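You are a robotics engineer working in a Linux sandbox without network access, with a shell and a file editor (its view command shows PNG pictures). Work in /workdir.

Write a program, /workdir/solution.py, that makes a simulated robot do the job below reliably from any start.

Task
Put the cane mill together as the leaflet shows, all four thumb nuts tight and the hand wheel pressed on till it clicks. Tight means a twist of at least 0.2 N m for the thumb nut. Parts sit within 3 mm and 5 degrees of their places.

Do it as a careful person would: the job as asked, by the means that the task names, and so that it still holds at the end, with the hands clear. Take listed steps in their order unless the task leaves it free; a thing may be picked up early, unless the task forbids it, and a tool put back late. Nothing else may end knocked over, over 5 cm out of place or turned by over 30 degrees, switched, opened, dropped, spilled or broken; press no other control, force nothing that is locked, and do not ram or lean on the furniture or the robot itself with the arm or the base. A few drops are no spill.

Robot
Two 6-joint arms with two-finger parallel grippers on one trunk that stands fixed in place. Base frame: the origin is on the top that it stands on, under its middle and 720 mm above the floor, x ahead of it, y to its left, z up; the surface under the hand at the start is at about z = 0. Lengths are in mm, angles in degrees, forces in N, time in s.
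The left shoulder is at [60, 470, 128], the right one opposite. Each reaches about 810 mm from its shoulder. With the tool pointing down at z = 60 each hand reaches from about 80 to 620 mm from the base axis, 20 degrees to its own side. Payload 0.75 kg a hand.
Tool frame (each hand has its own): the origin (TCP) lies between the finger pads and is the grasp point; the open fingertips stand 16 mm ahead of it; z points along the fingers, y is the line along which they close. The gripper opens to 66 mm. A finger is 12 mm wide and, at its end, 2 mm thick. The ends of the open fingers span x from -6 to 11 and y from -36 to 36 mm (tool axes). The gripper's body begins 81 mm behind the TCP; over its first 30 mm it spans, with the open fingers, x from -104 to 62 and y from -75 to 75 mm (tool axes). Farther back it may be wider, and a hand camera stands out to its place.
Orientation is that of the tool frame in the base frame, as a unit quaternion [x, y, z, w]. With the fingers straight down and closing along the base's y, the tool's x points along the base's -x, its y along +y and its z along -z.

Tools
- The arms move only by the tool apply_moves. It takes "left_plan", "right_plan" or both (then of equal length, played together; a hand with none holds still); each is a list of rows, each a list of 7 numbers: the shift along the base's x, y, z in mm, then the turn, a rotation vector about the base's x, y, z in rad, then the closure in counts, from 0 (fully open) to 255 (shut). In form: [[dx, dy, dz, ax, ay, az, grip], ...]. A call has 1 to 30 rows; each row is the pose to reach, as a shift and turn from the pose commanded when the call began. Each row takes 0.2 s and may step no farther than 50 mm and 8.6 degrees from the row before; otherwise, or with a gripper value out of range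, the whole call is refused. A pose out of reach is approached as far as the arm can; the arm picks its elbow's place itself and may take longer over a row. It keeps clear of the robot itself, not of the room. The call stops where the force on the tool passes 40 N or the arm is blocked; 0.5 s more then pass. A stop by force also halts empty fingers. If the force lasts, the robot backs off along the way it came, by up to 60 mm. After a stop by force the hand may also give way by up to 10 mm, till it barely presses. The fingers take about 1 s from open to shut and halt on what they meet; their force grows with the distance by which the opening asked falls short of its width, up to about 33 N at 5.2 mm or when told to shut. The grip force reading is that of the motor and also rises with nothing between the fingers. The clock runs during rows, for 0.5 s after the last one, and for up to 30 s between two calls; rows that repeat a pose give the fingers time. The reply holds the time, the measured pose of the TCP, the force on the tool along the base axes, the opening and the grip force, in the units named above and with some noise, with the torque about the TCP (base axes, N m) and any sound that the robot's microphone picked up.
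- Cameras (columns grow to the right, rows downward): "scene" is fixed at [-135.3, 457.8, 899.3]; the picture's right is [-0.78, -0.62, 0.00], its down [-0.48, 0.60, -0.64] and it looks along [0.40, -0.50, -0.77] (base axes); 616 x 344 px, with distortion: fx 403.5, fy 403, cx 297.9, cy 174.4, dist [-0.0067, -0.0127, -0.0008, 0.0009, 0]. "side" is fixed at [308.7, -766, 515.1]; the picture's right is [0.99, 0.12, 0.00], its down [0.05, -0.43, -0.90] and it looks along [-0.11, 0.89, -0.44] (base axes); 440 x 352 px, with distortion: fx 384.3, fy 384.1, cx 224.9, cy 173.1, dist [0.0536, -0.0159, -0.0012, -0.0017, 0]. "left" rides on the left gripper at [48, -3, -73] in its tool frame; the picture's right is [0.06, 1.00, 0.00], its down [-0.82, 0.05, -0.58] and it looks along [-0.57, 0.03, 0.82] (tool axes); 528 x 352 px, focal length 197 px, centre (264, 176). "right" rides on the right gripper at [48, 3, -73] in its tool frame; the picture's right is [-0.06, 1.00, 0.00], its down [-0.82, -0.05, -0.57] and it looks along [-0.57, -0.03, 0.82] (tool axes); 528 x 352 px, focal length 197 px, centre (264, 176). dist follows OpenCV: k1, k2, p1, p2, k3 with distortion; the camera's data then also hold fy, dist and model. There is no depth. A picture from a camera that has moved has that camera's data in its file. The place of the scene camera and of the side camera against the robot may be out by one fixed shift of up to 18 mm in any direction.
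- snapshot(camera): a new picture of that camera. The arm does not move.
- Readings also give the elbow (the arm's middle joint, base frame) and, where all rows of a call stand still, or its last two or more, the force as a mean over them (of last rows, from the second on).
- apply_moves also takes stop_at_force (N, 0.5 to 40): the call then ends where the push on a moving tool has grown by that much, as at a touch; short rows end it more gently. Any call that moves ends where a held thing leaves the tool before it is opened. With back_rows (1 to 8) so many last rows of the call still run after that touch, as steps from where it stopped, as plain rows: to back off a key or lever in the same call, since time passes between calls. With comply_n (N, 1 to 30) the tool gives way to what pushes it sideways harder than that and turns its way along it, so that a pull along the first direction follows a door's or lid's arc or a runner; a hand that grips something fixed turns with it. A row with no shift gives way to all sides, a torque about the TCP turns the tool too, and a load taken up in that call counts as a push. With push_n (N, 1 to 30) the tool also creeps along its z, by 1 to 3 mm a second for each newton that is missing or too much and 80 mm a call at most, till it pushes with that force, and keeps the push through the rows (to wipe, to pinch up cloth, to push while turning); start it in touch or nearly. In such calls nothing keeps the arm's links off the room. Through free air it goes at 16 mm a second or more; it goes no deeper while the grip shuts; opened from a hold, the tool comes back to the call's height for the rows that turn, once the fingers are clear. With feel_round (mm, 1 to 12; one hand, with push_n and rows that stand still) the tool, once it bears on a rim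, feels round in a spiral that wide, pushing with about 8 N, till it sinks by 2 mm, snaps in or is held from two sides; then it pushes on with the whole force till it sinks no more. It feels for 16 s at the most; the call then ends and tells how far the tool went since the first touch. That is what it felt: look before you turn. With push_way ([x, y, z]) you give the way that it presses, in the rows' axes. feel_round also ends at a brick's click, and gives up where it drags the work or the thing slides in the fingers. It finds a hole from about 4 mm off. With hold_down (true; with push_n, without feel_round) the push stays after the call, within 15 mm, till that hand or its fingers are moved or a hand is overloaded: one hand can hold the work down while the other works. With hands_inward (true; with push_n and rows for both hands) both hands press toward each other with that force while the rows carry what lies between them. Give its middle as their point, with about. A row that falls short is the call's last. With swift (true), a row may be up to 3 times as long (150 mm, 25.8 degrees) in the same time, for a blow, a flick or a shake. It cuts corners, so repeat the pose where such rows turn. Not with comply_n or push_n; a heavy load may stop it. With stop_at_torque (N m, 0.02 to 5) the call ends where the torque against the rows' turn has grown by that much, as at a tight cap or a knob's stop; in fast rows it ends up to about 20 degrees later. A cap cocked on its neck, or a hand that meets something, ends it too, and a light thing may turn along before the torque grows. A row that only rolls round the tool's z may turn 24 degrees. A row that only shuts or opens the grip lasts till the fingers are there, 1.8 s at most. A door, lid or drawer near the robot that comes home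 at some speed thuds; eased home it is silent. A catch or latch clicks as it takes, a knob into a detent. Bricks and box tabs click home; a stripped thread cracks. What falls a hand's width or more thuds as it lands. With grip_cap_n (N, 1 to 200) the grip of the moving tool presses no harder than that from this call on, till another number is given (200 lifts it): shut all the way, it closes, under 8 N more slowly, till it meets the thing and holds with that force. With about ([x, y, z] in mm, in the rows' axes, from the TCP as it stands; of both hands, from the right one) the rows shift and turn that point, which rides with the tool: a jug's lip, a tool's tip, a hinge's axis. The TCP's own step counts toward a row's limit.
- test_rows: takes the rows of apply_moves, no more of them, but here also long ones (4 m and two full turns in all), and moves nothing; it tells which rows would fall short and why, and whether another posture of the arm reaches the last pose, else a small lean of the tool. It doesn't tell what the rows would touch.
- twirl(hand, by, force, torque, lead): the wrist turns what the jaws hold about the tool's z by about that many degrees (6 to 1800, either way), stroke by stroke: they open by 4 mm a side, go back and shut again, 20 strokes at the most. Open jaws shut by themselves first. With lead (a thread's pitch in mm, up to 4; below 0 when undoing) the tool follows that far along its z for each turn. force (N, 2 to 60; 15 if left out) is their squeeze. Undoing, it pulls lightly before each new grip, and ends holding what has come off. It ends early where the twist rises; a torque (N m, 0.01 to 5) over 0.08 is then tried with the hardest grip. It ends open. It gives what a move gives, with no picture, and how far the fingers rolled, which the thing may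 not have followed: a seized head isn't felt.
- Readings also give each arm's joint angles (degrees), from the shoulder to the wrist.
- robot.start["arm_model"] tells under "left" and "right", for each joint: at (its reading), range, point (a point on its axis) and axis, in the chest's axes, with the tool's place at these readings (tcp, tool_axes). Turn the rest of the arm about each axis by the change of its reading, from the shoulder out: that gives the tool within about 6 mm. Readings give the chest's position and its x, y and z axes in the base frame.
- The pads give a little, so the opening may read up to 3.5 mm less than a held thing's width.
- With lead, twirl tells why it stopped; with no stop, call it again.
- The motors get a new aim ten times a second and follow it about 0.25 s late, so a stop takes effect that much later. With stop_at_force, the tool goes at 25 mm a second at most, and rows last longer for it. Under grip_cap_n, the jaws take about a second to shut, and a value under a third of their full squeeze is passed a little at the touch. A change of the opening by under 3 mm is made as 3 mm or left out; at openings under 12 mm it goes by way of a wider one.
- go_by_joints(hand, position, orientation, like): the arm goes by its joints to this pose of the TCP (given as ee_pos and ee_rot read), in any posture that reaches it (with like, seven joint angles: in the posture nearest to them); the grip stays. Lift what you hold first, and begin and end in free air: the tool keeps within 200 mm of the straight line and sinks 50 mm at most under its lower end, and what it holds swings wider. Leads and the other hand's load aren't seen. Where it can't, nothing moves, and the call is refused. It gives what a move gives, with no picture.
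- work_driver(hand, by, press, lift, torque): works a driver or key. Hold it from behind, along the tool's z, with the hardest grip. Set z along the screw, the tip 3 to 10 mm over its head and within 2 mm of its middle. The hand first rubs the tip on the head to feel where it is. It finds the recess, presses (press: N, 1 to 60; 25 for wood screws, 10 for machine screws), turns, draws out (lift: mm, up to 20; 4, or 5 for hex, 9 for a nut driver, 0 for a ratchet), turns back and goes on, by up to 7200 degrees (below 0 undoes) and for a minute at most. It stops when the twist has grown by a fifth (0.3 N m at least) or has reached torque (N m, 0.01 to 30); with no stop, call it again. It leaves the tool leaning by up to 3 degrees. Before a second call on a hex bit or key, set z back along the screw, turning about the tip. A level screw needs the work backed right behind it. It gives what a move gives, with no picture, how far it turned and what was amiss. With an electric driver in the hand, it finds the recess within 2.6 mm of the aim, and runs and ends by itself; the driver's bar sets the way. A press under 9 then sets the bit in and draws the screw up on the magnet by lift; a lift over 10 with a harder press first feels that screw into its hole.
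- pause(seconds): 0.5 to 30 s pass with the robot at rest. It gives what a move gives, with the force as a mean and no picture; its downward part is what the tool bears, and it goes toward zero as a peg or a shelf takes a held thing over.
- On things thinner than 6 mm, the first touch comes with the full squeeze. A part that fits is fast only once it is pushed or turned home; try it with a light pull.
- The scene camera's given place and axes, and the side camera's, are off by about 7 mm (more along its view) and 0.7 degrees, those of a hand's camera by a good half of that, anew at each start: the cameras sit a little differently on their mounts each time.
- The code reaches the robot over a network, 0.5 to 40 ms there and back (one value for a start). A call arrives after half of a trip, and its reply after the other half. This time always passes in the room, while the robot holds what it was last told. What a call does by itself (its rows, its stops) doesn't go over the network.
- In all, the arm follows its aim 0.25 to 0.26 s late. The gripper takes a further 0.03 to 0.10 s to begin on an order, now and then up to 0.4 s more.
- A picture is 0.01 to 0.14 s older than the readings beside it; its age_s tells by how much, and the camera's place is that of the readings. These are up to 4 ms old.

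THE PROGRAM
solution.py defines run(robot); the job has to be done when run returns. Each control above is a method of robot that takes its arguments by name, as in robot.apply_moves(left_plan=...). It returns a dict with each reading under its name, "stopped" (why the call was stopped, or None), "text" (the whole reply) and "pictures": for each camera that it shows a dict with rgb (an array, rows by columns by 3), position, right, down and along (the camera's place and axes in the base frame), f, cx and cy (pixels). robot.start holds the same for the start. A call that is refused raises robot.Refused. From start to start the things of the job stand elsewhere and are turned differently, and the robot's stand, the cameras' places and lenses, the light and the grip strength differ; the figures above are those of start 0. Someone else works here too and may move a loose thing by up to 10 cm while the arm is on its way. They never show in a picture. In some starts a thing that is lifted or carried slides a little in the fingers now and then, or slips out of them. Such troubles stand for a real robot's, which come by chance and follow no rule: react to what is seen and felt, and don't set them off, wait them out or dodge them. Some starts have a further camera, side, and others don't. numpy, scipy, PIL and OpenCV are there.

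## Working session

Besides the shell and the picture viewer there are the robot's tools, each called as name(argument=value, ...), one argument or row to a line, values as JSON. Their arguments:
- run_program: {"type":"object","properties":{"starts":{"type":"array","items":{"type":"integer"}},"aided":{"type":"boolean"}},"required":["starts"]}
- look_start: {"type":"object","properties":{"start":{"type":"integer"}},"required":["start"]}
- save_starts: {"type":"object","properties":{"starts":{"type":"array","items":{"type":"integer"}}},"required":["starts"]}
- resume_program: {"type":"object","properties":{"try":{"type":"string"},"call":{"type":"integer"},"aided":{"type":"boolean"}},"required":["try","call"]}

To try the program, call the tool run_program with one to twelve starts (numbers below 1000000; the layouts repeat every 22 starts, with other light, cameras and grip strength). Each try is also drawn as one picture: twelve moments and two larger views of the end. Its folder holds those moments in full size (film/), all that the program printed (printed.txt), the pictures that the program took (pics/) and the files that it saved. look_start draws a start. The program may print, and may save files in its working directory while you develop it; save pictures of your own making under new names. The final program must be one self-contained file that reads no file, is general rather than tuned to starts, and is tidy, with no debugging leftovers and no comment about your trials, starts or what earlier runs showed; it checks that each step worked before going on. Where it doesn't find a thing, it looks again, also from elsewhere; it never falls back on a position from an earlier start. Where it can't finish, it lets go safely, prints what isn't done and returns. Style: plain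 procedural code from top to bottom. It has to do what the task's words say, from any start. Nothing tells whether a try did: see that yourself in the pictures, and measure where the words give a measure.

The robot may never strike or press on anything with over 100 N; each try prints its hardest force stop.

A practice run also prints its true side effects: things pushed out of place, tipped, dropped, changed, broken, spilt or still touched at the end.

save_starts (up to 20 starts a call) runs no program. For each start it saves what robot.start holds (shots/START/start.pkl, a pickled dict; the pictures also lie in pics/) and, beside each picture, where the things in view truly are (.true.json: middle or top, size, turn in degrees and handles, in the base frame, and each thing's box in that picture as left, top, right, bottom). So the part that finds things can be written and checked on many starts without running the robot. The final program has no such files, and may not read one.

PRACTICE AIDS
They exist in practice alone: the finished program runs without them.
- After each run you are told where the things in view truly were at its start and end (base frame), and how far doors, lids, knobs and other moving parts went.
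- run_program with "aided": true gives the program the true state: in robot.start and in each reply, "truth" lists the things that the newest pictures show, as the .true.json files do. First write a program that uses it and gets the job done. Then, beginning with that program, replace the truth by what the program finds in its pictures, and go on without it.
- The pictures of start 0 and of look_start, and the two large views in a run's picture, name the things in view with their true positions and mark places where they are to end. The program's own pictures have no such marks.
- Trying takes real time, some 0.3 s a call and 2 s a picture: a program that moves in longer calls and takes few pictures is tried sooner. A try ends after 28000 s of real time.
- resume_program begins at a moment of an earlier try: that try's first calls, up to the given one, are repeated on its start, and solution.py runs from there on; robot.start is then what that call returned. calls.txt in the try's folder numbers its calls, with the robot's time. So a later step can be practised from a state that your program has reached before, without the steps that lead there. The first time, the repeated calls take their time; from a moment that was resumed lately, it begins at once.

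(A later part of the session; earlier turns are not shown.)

View /tmp/m.png

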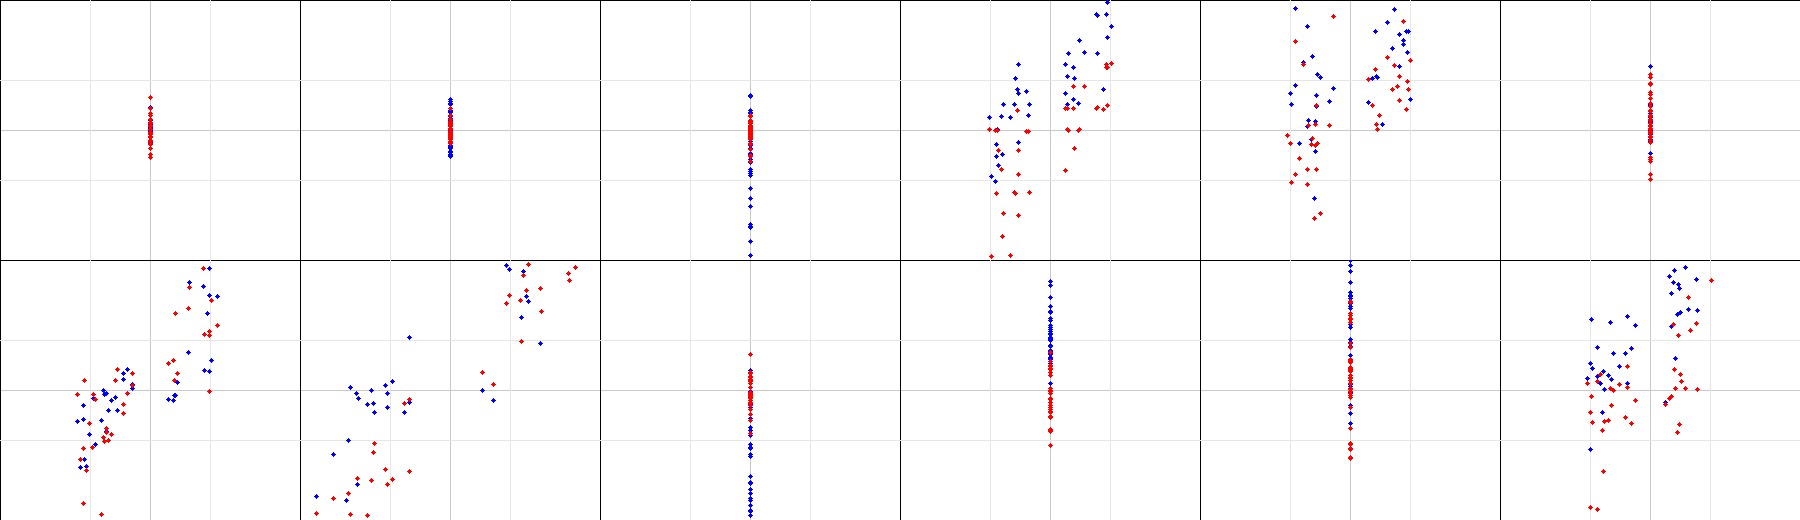

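```bash
cd /workdir; ls -la . dev runs shots | head -120; wc -l dev/*.py
```

```text
.:
total 36
drwxr-xr-x  7 agent agent 4096 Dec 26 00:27 .
drwxr-xr-x 22 root  root  4096 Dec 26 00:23 ..
drwxr-xr-x  2 agent agent 4096 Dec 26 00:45 dev
drwxr-xr-x  2 agent agent 4096 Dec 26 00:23 pics
drwxr-xr-x 12 agent agent 4096 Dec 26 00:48 runs
drwxr-xr-x 20 agent agent 4096 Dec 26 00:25 shots
-rw-r--r--  1 agent agent 5114 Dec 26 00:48 solution.py
drwxr-xr-x  3 agent agent 4096 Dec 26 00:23 start0

dev:
total 76
drwxr-xr-x 2 agent agent  4096 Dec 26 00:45 .
drwxr-xr-x 7 agent agent  4096 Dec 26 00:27 ..
-rw-r--r-- 1 agent agent  3877 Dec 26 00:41 ba.py
-rw-r--r-- 1 agent agent 20275 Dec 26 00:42 ba0.pkl
-rw-r--r-- 1 agent agent  1874 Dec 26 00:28 base0.py
-rw-r--r-- 1 agent agent  1238 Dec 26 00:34 geo.py
-rw-r--r-- 1 agent agent  1864 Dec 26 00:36 kin.py
-rw-r--r-- 1 agent agent   369 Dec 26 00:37 logwrap.py
-rw-r--r-- 1 agent agent   687 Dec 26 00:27 mont.py
-rw-r--r-- 1 agent agent   497 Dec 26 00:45 plot.py
-rw-r--r-- 1 agent agent  6140 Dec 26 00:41 pmodels.py
-rw-r--r-- 1 agent agent  6199 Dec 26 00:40 pvis.py
-rw-r--r-- 1 agent agent   188 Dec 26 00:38 rlog.py

runs:
total 48
drwxr-xr-x 12 agent agent 4096 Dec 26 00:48 .
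drwxr-xr-x  7 agent agent 4096 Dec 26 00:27 ..
drwxr-xr-x  3 agent agent 4096 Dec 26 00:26 002_start1
drwxr-xr-x  4 agent agent 4096 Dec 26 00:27 003_start0
drwxr-xr-x  4 agent agent 4096 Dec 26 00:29 004_start0
drwxr-xr-x  4 agent agent 4096 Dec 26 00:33 005_start0
drwxr-xr-x  4 agent agent 4096 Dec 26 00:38 006_start0
drwxr-xr-x  4 agent agent 4096 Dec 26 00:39 007_start0
drwxr-xr-x  4 agent agent 4096 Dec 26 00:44 008_start0
drwxr-xr-x  4 agent agent 4096 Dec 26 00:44 008_start1
drwxr-xr-x  4 agent agent 4096 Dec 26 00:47 009_start0
drwxr-xr-x  4 agent agent 4096 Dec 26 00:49 010_start0

shots:
total 80
drwxr-xr-x 20 agent agent 4096 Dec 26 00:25 .
drwxr-xr-x  7 agent agent 4096 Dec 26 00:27 ..
drwxr-xr-x  3 agent agent 4096 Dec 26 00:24 0
drwxr-xr-x  3 agent agent 4096 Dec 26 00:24 1
drwxr-xr-x  3 agent agent 4096 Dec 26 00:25 10
drwxr-xr-x  3 agent agent 4096 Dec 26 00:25 11
drwxr-xr-x  3 agent agent 4096 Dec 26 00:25 12
drwxr-xr-x  3 agent agent 4096 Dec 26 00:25 13
drwxr-xr-x  3 agent agent 4096 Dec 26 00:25 14
drwxr-xr-x  3 agent agent 4096 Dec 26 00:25 16
drwxr-xr-x  3 agent agent 4096 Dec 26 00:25 17
drwxr-xr-x  3 agent agent 4096 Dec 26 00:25 18
drwxr-xr-x  3 agent agent 4096 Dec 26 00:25 19
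drwxr-xr-x  3 agent agent 4096 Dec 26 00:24 2
drwxr-xr-x  3 agent agent 4096 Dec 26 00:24 3
drwxr-xr-x  3 agent agent 4096 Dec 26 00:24 4
drwxr-xr-x  3 agent agent 4096 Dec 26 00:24 5
drwxr-xr-x  3 agent agent 4096 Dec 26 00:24 6
drwxr-xr-x  3 agent agent 4096 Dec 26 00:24 7
drwxr-xr-x  3 agent agent 4096 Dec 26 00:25 9
   56 dev/ba.py
   35 dev/base0.py
   57 dev/geo.py
   39 dev/kin.py
    8 dev/logwrap.py
   14 dev/mont.py
    8 dev/plot.py
   86 dev/pmodels.py
  112 dev/pvis.py
    7 dev/rlog.py
  422 total
```

```bash
cd /workdir/dev; cat geo.py kin.py pmodels.py
```

```text
import numpy as np
import cv2
from scipy.spatial.transform import Rotation

X, Y, Z = np.eye(3)


def turn(vector):
    return Rotation.from_rotvec(vector).as_matrix()


def turn_of(matrix):
    return Rotation.from_matrix(matrix[:3, :3]).as_rotvec()


def pose(point=(0, 0, 0), rotation=np.eye(3)):
    out = np.eye(4)
    out[:3, :3], out[:3, 3] = rotation, point
    return out


def shift(x, y, z):
    return pose((x, y, z))


def spin(axis, degrees):
    return pose(rotation=turn(np.asarray(axis) * np.radians(degrees)))


def inverse(a):
    return pose(-a[:3, :3].T @ a[:3, 3], a[:3, :3].T)


def place(a, points):
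    return np.asarray(points, float) @ a[:3, :3].T + a[:3, 3]


def unit(v):
    return v / np.maximum(np.linalg.norm(v, axis=-1, keepdims=True), 1e-9)


def nudge(a, step):
    """The pose a, shifted by step[:3] and turned about its own origin by step[3:] (base axes)."""
    return pose(a[:3, 3] + step[:3], turn(step[3:]) @ a[:3, :3])


def gap(a, b):
    """The step that nudges pose a onto pose b."""
    return np.r_[b[:3, 3] - a[:3, 3], turn_of(b[:3, :3] @ a[:3, :3].T)]


def apart(a, b):
    step = gap(a, b)
    return np.linalg.norm(step[:3]), np.degrees(np.linalg.norm(step[3:]))


DOWN = spin(Y, 180)
from geo import *

SHOULDER = {"left": np.array([60.0, 470.0, 128.0]), "right": np.array([60.0, -470.0, 128.0])}
UPPER_ARM, FOREARM, HAND = np.array([59.55, 0.0, 300.0]), 300.0, 199.8
JOINT_AXES = (Z, Y, Y, Z, Y, Z)
JOINT_LINKS = (0 * Z, 0 * Z, UPPER_ARM, FOREARM * Z, 0 * Z, 0 * Z)


def chain(hand, joints):
    """The tool's pose, and the place and axis of each joint, for six joint angles in rad."""
    at, points, axes = pose(SHOULDER[hand]), [], []
    for link, axis, angle in zip(JOINT_LINKS, JOINT_AXES, joints):
        at = at @ pose(link, turn(axis * angle))
        points.append(at[:3, 3])
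        axes.append(at[:3, :3] @ axis)
    return at @ shift(0, 0, HAND), np.array(points), np.array(axes)


def jacobian(hand, joints):
    tool, points, axes = chain(hand, joints)
    return np.vstack([np.cross(axes, tool[:3, 3] - points).T, axes.T])


def stretch(hand, tool):
    """How far the wrist is from the shoulder; the arm is straight at 606 mm."""
    return np.linalg.norm(tool[:3, 3] - HAND * tool[:3, 2] - SHOULDER[hand])


def joints_for(hand, tool):
    """Joint angles for a tool pose, with the elbow up and the wrist bent forward."""
    wrist = tool[:3, 3] - HAND * tool[:3, 2] - SHOULDER[hand]
    upper, far = np.linalg.norm(UPPER_ARM), np.linalg.norm(wrist)
    skew = np.arctan2(UPPER_ARM[0], UPPER_ARM[2])
    bend = np.arccos(np.clip((far ** 2 - upper ** 2 - FOREARM ** 2) / (2 * upper * FOREARM), -1, 1))
    waist = np.arctan2(wrist[1], wrist[0])
    lean = np.arctan2(np.hypot(*wrist[:2]), wrist[2]) - np.arctan2(FOREARM * np.sin(bend), upper + FOREARM * np.cos(bend))
    rest = (turn(Z * waist) @ turn(Y * (lean + bend))).T @ tool[:3, :3]
    return np.array([waist, lean - skew, bend + skew, np.arctan2(rest[1, 2], rest[0, 2]),
                     np.arccos(np.clip(rest[2, 2], -1, 1)), np.arctan2(rest[2, 1], -rest[2, 0])])
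# parametric models for measuring
from geo import *
def line(a,b,n=None,radius=0.0,tag=0):
    a,b=np.array(a,float),np.array(b,float)
    n=n or max(2,int(round(np.linalg.norm(b-a)/4)))
    s=(np.arange(n)+.5)[:,None]/n
    return np.hstack([a+(b-a)*s,np.tile(unit(b-a),(n,1)),np.full((n,1),radius),np.full((n,1),tag)])
def ring(c,axis,r,n=16,a0=0,a1=360,tag=0):
    u,v=np.eye(3)[(axis+1)%3],np.eye(3)[(axis+2)%3]
    t=np.radians(a0+(a1-a0)*(np.arange(n)+.5)/n)[:,None]
    return np.hstack([np.array(c,float)+r*(np.cos(t)*u+np.sin(t)*v),-np.sin(t)*u+np.cos(t)*v,np.zeros((n,1)),np.full((n,1),tag)])
def flanks(a,b,r,n): return np.vstack([line(a,b,n,r),line(a,b,n,-r)])
def rect(x,y,z,nx,ny,cy=0,cx=0):
    return np.vstack([line((cx-x,cy+s*y,z),(cx+x,cy+s*y,z),nx) for s in(-1,1)]+[line((cx+s*x,cy-y,z),(cx+s*x,cy+y,z),ny) for s in(-1,1)])
def posts(x,y,z0,z1,n,cy=0,cx=0):
    return np.vstack([line((cx+s*x,cy+t*y,z0),(cx+s*x,cy+t*y,z1),n) for s in(-1,1) for t in(-1,1)])
def box(x,y,z0,z1,cy=0,cx=0): return ('box',np.array([cx,cy,(z0+z1)/2]),np.array([x,y,(z1-z0)/2]))
def rod(c,axis,r,h0,h1):
    c=np.array(c,float); c[axis]=(h0+h1)/2; half=np.full(3,float(r)); half[axis]=abs(h1-h0)/2
    return (axis,c,half)
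def notched(z,x,y,r,cy=0):
    e=[]
    for s in(-1,1):
        for t in(-1,1): e.append(line((s*r,cy+t*y,z),(s*x,cy+t*y,z),8))
        e+= [line((s*x,cy-y,z),(s*x,cy+y,z),4),line((s*r,cy-y,z),(s*r,cy+y,z),4)]
    return np.vstack(e)
D=dict(bx=75,by=95,bh=16,cx=40,ct=8,cy=41.5,ch=70,nr=6.2,sx=28,sy=41.5,sr=4,sh=161,ribx=61,riby=20,ribh=3,
       kx=40,ky=8,kh=42,khx=28,khr=4.6,knr=6.2, ax=40,ay=8,ah=24,ahx=28,ahr=4.6,anr=6.2,
       vx=40,vy=49.5,vt=2,vhx=28,vhy=41.5,vhr=5,vkr=9,vkh=22, nR=13.2,nh=16,nr2=4,nz=6,nc=9,bx0=75,by0=95,bz0=0.5,st=3.5,
       px=58,py=30,ph=24,pbx=57,pby=29,Bx=135,By=320,
       wR=56,wr=45,wz0=4,wz1=16,wh=26,whr=12,wbr=5,wcy=-50,wcr=8.5,wch=58,
       rR=18,rL=30,rs=6,rg0=52,rg1=62,rgR=20,rend=-53,rc0=-53,rc1=-59,rcr=7.5,rs2=5,rend2=-81)
def frame(d):
    e=[rect(d['bx'],d['by'],d['bh'],30,36),rect(d['bx0'],d['by0'],d['bz0'],30,36)]
    s=[box(d['bx'],d['by'],0,d['bh'])]
    for t in(-1,1):
        cy=t*d['cy']
        e+=[notched(d['ch'],d['cx'],d['ct'],d['nr'],cy),posts(d['cx'],d['ct'],d['bh'],d['ch'],12,cy),rect(d['cx'],d['ct'],d['bh'],16,4,cy)]
        s.append(box(d['cx'],d['ct'],d['bh'],d['ch'],cy))
        for u in(-1,1):
            c=(u*d['sx'],t*d['sy'])
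            e+=[flanks((*c,d['ch']),(*c,d['sh']-1),d['sr'],22),ring((*c,d['sh']),2,d['st'],10)]
            s.append(rod((*c,0),2,d['sr'],d['ch'],d['sh']))
    return np.vstack(e),s
def block(d):
    e=[notched(d['kh'],d['kx'],d['ky'],d['knr']),notched(0,d['kx'],d['ky'],d['knr']),posts(d['kx'],d['ky'],0,d['kh'],9)]
    e+=[ring((u*d['khx'],0,z),2,d['khr'],14) for u in(-1,1) for z in (0,d['kh'])]
    return np.vstack(e),[box(d['kx'],d['ky'],0,d['kh'])]
def saddle(d):
    e=[rect(d['ax'],d['ay'],d['ah'],18,4),notched(0,d['ax'],d['ay'],d['anr']),posts(d['ax'],d['ay'],0,d['ah'],6)]
    e+=[ring((u*d['ahx'],0,z),2,d['ahr'],14) for u in(-1,1) for z in (0,d['ah'])]
    return np.vstack(e),[box(d['ax'],d['ay'],0,d['ah'])]
def cover(d):
    e=[rect(d['vx'],d['vy'],d['vt'],18,22),ring((0,0,d['vkh']),2,d['vkr'],16),ring((0,0,d['vt']),2,d['vkr'],16),flanks((0,0,d['vt']),(0,0,d['vkh']),d['vkr'],5)]
    e+=[ring((u*d['vhx'],t*d['vhy'],d['vt']),2,d['vhr'],12) for u in(-1,1) for t in(-1,1)]
    return np.vstack(e),[box(d['vx'],d['vy'],0,d['vt']),rod((0,0,0),2,d['vkr'],d['vt'],d['vkh'])]
def nut(d):
    e=[ring((0,0,d['nh']),2,d['nR'],24),ring((0,0,d['nz']),2,d['nR'],24),ring((0,0,d['nh']),2,d['nr2'],12),flanks((0,0,d['nz']),(0,0,d['nh']),d['nR'],4),ring((0,0,0),2,d['nc'],16)]
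    return np.vstack(e),[rod((0,0,0),2,d['nR'],d['nz'],d['nh']),rod((0,0,0),2,d['nc'],0,d['nz'])]
def pan(d):
    e=[line((-d['px']+6,s*d['py'],d['ph']),(d['px']-6,s*d['py'],d['ph']),24) for s in(-1,1)]+[line((s*d['px'],-d['py']+6,d['ph']),(s*d['px'],d['py']-6,d['ph']),12) for s in(-1,1)]
    e+=[line((-d['px']+6,s*d['pby'],0),(d['px']-6,s*d['pby'],0),24) for s in(-1,1)]+[line((s*d['pbx'],-d['py']+6,0),(s*d['pbx'],d['py']-6,0),12) for s in(-1,1)]
    return np.vstack(e),[box(d['px'],d['py'],0,d['ph'])]
def board(d):
    return np.vstack([rect(d['Bx'],d['By'],0,40,90)]),[box(d['Bx'],d['By'],-12,0)]
def wheel(d):
    e=[ring((0,0,z),2,r,60) for z in(d['wz0'],d['wz1']) for r in(d['wR'],d['wr'])]
    e+=[ring((0,0,d['wh']),2,d['whr'],20),ring((0,0,d['wh']),2,d['wbr'],14),flanks((0,d['wcy'],d['wz1']+8),(0,d['wcy'],d['wch']),d['wcr'],8),ring((0,d['wcy'],d['wch']),2,d['wcr'],14)]
    s=[rod((0,0,0),2,d['whr'],0,d['wh']),rod((0,d['wcy'],0),2,d['wcr'],d['wz1'],d['wch'])]
    for a in np.radians(np.arange(0,360,12)):
        m=(d['wR']+d['wr'])/2
        s.append(rod((m*np.cos(a),m*np.sin(a),0),2,(d['wR']-d['wr'])/2,d['wz0'],d['wz1']))
    return np.vstack(e),s
def roller(d,long):
    y=lambda v:(0,v,0)
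    e=[flanks(y(-d['rL']),y(d['rL']),d['rR'],14),ring(y(-d['rL']),1,d['rR'],24),ring(y(d['rL']),1,d['rR'],24),
       flanks(y(d['rL']),y(d['rg0']),d['rs'],6),flanks(y(d['rend']),y(-d['rL']),d['rs'],6),ring(y(d['rg0']),1,d['rgR'],24),ring(y(d['rg1']),1,d['rgR'],24)]
    s=[rod((0,0,0),1,d['rR'],-d['rL'],d['rL']),rod((0,0,0),1,d['rs'],d['rend'],d['rg0']),rod((0,0,0),1,d['rgR'],d['rg0'],d['rg1'])]
    if long:
        e+=[flanks(y(d['rc1']),y(d['rc0']),d['rcr'],2),ring(y(d['rc1']),1,d['rcr'],10),ring(y(d['rc0']),1,d['rcr'],10),flanks(y(d['rend2']),y(d['rc1']),d['rs2'],6),ring(y(d['rend2']),1,d['rs2'],10)]
        s+=[rod((0,0,0),1,d['rcr'],d['rc1'],d['rc0']),rod((0,0,0),1,d['rs2'],d['rend2'],d['rc1'])]
    else: e+=[ring(y(d['rend']),1,d['rs'],10)]
    return np.vstack(e),s
BUILD=dict(frame=frame,block=block,saddle=saddle,cover=cover,nut=nut,pan=pan,board=board,wheel=wheel,short=lambda d:roller(d,0),long=lambda d:roller(d,1))
LAY=[('board',0,0,0),('frame',45,0,0),('pan',75,160,0),('block',80,290,0),('block',80,235,0),('saddle',75,-152,0),('saddle',-60,-152,0),('cover',78,-255,0),
     ('wheel',-65,-255,0),('long',-35.5,235.5,23),('short',-109.5,222.5,23)]+[('nut',-97,y,0) for y in(90,30,-30,-90)]
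```

```bash
cd /workdir/dev; cat pvis.py base0.py logwrap.py rlog.py mont.py
```

```text
from geo import *
import json
def load(f):
    c=json.load(open(f[:-3]+'json')); c['rgb']=cv2.imread(f)[:,:,::-1].copy(); return prep(c)
def prep(c):
    R=np.column_stack([c['right'],c['down'],c['along']]); u,_,v=np.linalg.svd(R)
    im=c['rgb'].astype('f4')
    sm=cv2.GaussianBlur(im,(0,0),0.6)
    lab=cv2.cvtColor(sm/255,cv2.COLOR_RGB2Lab)*np.float32([1,1.3,1.3])
    gx=cv2.Scharr(lab,-1,1,0,scale=1/32);gy=cv2.Scharr(lab,-1,0,1,scale=1/32)
    return dict(T=pose(c['position'],u@v),f=c['f'],c=np.array([c['cx'],c['cy']]),rgb=c['rgb'],gx=gx,gy=gy,lab=lab)
def project(v,P):
    Q=place(inverse(v['T']),P); return Q[...,:2]/np.maximum(Q[...,2:],1)*v['f']+v['c'],Q[...,2]
def edge_points(e,eye):
    A,T,r=e[:,:3],e[:,3:6],e[:,6:7]
    to=eye-A; to=to-T*(to*T).sum(1,keepdims=True); dist=np.linalg.norm(to,axis=1,keepdims=True)+1e-9; to/=dist
    s=np.clip(np.abs(r)/dist,0,1)
    return A+r*np.sqrt(1-s*s)*np.cross(T,to)+np.abs(r)*s*to
def hidden(solids,eye,P,shrink=0.4):
    d=P-eye; d=np.where(np.abs(d)<1e-9,1e-9,d); out=np.zeros(len(P),bool)
    for kind,c,half in solids:
        o=eye-c; h=half-shrink
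        a,b=(-h-o)/d,(h-o)/d
        lo,hi=np.minimum(a,b).max(1),np.maximum(a,b).min(1)
        if kind!='box':
            i,j=(kind+1)%3,(kind+2)%3
            A=d[:,i]**2+d[:,j]**2;B=o[i]*d[:,i]+o[j]*d[:,j];disc=B*B-A*(o[i]**2+o[j]**2-h[i]**2)
            root=np.sqrt(np.maximum(disc,0))
            lo=np.maximum(lo,(-B-root)/A);hi=np.where(disc>0,np.minimum(hi,(-B+root)/A),-1)
        out|=(lo<hi)&(lo<1)&(hi>0)
    return out
def sample(img,u):
    u=u.astype('f4'); return cv2.remap(img,u[...,0],u[...,1],cv2.INTER_LINEAR,borderMode=cv2.BORDER_REPLICATE)
def draw(v,things,models,sc=2,mask=None):
    im=cv2.resize(v['rgb'][:,:,::-1],None,fx=sc,fy=sc,interpolation=cv2.INTER_CUBIC)
    for k,T in things:
        e,_=models[k]; P=place(T,edge_points(e,place(inverse(T),v['T'][:3,3]))); u,z=project(v,P)
        ok=z>10
        for k2,T2 in things: ok&=~hidden(models[k2][1],place(inverse(T2),v['T'][:3,3]),place(inverse(T2),P))
        for p in u[ok]:
            if abs(p).max()<2000: cv2.circle(im,(int(round(((p[0]+.5)*sc-.5)*4)),int(round(((p[1]+.5)*sc-.5)*4))),5,(255,0,255),-1,cv2.LINE_AA,2)
    return im[::-1,::-1].copy()
def finger_mask(v):
    L=cv2.GaussianBlur(v['lab'][...,0],(0,0),1); C=np.hypot(v['lab'][...,1],v['lab'][...,2])
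    m=((L<24)&(C<16)).astype('u1'); m=cv2.morphologyEx(m,cv2.MORPH_OPEN,np.ones((5,5)))
    n,lab=cv2.connectedComponents(m); keep=np.unique(np.r_[lab[-1],lab[200:,0],lab[200:,-1]]); keep=keep[keep>0]
    return cv2.dilate(np.isin(lab,keep).astype('u1'),np.ones((7,7)))
def visible(v,things,M,i):
    k,T=things[i]; eye=v['T'][:3,3]; e=M[k][0]
    P=place(T,edge_points(e,place(inverse(T),eye))); u,z=project(v,P)
    H,W=v['rgb'].shape[:2]
    ok=(z>15)&(u[:,0]>3)&(u[:,0]<W-4)&(u[:,1]>3)&(u[:,1]<H-4)
    idx=np.flatnonzero(ok)
    if 'mask' in v: idx=idx[v['mask'][u[idx,1].round().astype(int),u[idx,0].round().astype(int)]==0]
    for k2,T2 in things:
        if len(idx): I=inverse(T2); idx=idx[~hidden(M[k2][1],place(I,eye),place(I,P[idx]))]
    u2,_=project(v,P[idx]+e[idx,3:6]@T[:3,:3].T*.5); t=u2-u[idx]; ln=np.linalg.norm(t,axis=1)
    good=ln>0.25*.5*v['f']/z[idx]; idx=idx[good]; t=unit(t[good])
    return idx,P[idx],u[idx],np.c_[-t[:,1],t[:,0]]
def peaks(v,u,n,reach,K=5):
    k=np.arange(-reach,reach+.01,.5); t=np.c_[n[:,1],-n[:,0]]
    gn=gt=0
    for s in(-1,0,1):
        U=u[:,None]+k[None,:,None]*n[:,None]+s*t[:,None]
        gx,gy=sample(v['gx'],U),sample(v['gy'],U)
        gn=gn+gx*n[:,None,:1]+gy*n[:,None,1:]; gt=gt+gx*t[:,None,:1]+gy*t[:,None,1:]
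    m=np.linalg.norm(gn,axis=2)/3; mt=np.linalg.norm(gt,axis=2)/3
    a,b,c=m[:,:-2],m[:,1:-1],m[:,2:]
    good=(b>a)&(b>=c)&(mt[:,1:-1]<.6*b)
    at=k[1:-1]+.25*(a-c)/np.minimum(a-2*b+c,-1e-6)
    s=np.where(good,b*b/(b*b+2.5**2)*(1+b/40),0)
    o=np.argsort(-s,1)[:,:K]
    return np.take_along_axis(np.where(good,at,0),o,1),np.take_along_axis(s,o,1)
def soft(at,s,d,sigma):
    r=at-d[:,None]; w=s*np.exp(-.5*(r/sigma)**2); W=w.sum(1)
    return (w*r).sum(1)/(W+1e-12),W/(W+.25)
def jac_point(v,P,n):
    Q=place(inverse(v['T']),P); g=np.c_[n,-(n*Q[:,:2]).sum(1)/Q[:,2]]*(v['f']/Q[:,2:])
    return g@v['T'][:3,:3].T
def edge_maps(v,spread):
    out=[]
    for a in np.arange(8)*np.pi/8:
        n=np.cos(a)*v['gx']+np.sin(a)*v['gy']; t=np.cos(a)*v['gy']-np.sin(a)*v['gx']
        m=np.maximum(np.linalg.norm(n,axis=2)-1.5*np.linalg.norm(t,axis=2),0).astype('f4')
        m=m*m/(m*m+9); m=cv2.dilate(m,cv2.getStructuringElement(cv2.MORPH_ELLIPSE,(2*spread+1,)*2))
        m=cv2.GaussianBlur(m,(0,0),spread*.6); out.append(m-cv2.blur(m,(31,31))*.7)
    return np.array(out)
def fit_cam(v,things,M,schedule=((10,(5,3,2)),(5,(2,1.4,1)),(3,(1,.7)))):
    for reach,sigmas in schedule:
        vs=[visible(v,things,M,i) for i in range(len(things))]
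        P,u,n=[np.vstack([a[j] for a in vs]) for j in(1,2,3)]
        at,s=peaks(v,u,n,reach)
        for sg in sigmas:
            for _ in range(4):
                d=((project(v,P)[0]-u)*n).sum(1); r,w=soft(at,s,d,sg)
                g=jac_point(v,P,n); J=-np.hstack([g,np.cross(P-v['T'][:3,3],g)])
                v['T']=nudge(v['T'],np.linalg.solve(J.T@(J*w[:,None])+np.diag([.05]*3+[500]*3),J.T@(w*r))*1.3)
    return w.mean(),len(w)
def coarse(v,things,M,pivot):
    vs=[visible(v,things,M,i) for i in range(len(things))]
    P,u,n=[np.vstack([a[j] for a in vs]) for j in(1,2,3)]
    st=max(1,len(P)//500); P,n=P[::st],n[::st]
    E=edge_maps(v,3)*(v['mask']==0); b=np.round(np.arctan2(n[:,1],n[:,0])/(np.pi/8)).astype(int)%8
    g=np.radians(np.arange(-8,8.1,1.)); G=np.stack(np.meshgrid(g,g,g[::2],indexing='ij'),-1).reshape(-1,3)@v['T'][:3,:3].T
    Rm=turn(G); Q=np.einsum('gji,pj->gpi',Rm,P-pivot)+pivot
    U=project(v,Q)[0].round().astype(int); H,W=v['mask'].shape
    sc=E[b,U[...,1].clip(0,H-1),U[...,0].clip(0,W-1)].mean(1)
    T0=v['T']; res=[]
    for _ in range(4):
        i=sc.argmax(); v['T']=pose(pivot-Rm[i]@pivot,Rm[i])@T0
        q=fit_cam(v,things,M); res.append((q,v['T'])); sc[np.linalg.norm(G-G[i],axis=1)<np.radians(2.5)]=-9
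    q,v['T']=max(res,key=lambda r:r[0][0]); return q
import numpy as np, time, pickle
from scipy.spatial.transform import Rotation as Rot
DOWN=np.array([[-1,0,0],[0,1,0],[0,0,-1.]])
cmd={}; grip={'left':0,'right':0}
def rx(a): return Rot.from_euler('x',a,degrees=True).as_matrix()
def ry(a): return Rot.from_euler('y',a,degrees=True).as_matrix()
def rz(a): return Rot.from_euler('z',a,degrees=True).as_matrix()
def pose(r,h): return np.array(r[h+'_ee_pos'],float), Rot.from_quat(r[h+'_ee_rot']).as_matrix()
def init(robot):
    for h in('left','right'): cmd[h]=pose(robot.start,h)
def go(robot,h,p,R=None,g=None,step=30,hold=0,**kw):
    p0,R0=cmd[h]; p=np.array(p,float); R=R0 if R is None else R
    if g is not None: grip[h]=g
    d=p-p0; w=Rot.from_matrix(R@R0.T).as_rotvec()
    n=int(max(1,np.ceil(np.linalg.norm(d)/step),np.ceil(np.degrees(np.linalg.norm(w))/8)))
    rows=[list(d*i/n)+list(w*i/n)+[grip[h]] for i in range(1,n+1)]
    rows+= [rows[-1]]*hold
    t=time.time()
    r=robot.apply_moves(**{h+'_plan':rows},**kw)
    cmd[h]=(p,R)
    pm,Rm=pose(r,h)
    print(h,'cmd',p.round(1),'err',(pm-p).round(1),np.degrees(Rot.from_matrix(Rm@R.T).as_rotvec()).round(1),'F',r[h+'_wrist_force'],'stopped',r['stopped'],'clock',r['clock'],list(r['pictures']),round(time.time()-t,2))
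    return r
CAMP={'left':np.array([48,-3,-73.]),'right':np.array([48,3,-73.])}
def look_pose(h,campos,along,toolx_hint):
    # tool orientation so that the camera looks along `along`, with the camera offset toward toolx_hint
    a=np.array(along,float);a/=np.linalg.norm(a)
    u=np.array(toolx_hint,float);u-=a*(a@u);u/=np.linalg.norm(u)
    s,c=0.572,0.82
    z=c*a+s*u; x=-s*a+c*u; x/=np.linalg.norm(x); z/=np.linalg.norm(z)
    R=np.column_stack([x,np.cross(z,x),z])
    return np.array(campos,float)-R@CAMP[h],R
def reach(h,p,R):
    w=np.array(p)-200*R[:,2]-np.array([60,470 if h=='left' else -470,128])
    return np.linalg.norm(w)
import pickle as _pickle
class _Log:
    def __init__(s,robot):
        s._r=robot; s.start=robot.start; s.Refused=robot.Refused; s._f=open('log.pkl','wb'); _pickle.dump(('start',{},robot.start),s._f)
    def __getattr__(s,name):
        def call(**kw):
            r=getattr(s._r,name)(**kw); _pickle.dump((name,kw,r),s._f); s._f.flush(); return r
        return call
import pickle
def rlog(run):
    out=[]
    with open(f'{run}/log.pkl','rb') as f:
        while True:
            try: out.append(pickle.load(f))
            except Exception: return out
import sys,cv2,numpy as np
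# usage: mont.py out cols scale rot files...
out,cols,sc,rot=sys.argv[1],int(sys.argv[2]),float(sys.argv[3]),int(sys.argv[4])
ims=[]
for f in sys.argv[5:]:
    im=cv2.imread(f)
    if rot: im=im[::-1,::-1].copy()
    im=cv2.resize(im,None,fx=sc,fy=sc,interpolation=cv2.INTER_CUBIC if sc>1 else cv2.INTER_AREA)
    cv2.putText(im,f.split('/')[-1][:-4],(4,14),0,0.5,(0,255,255),1)
    ims.append(im)
H=max(i.shape[0] for i in ims);W=max(i.shape[1] for i in ims)
ims=[np.pad(i,((0,H-i.shape[0]),(0,W-i.shape[1]),(0,0))) for i in ims]
while len(ims)%cols: ims.append(ims[0]*0)
cv2.imwrite(out,np.vstack([np.hstack(ims[i:i+cols]) for i in range(0,len(ims),cols)]))
```

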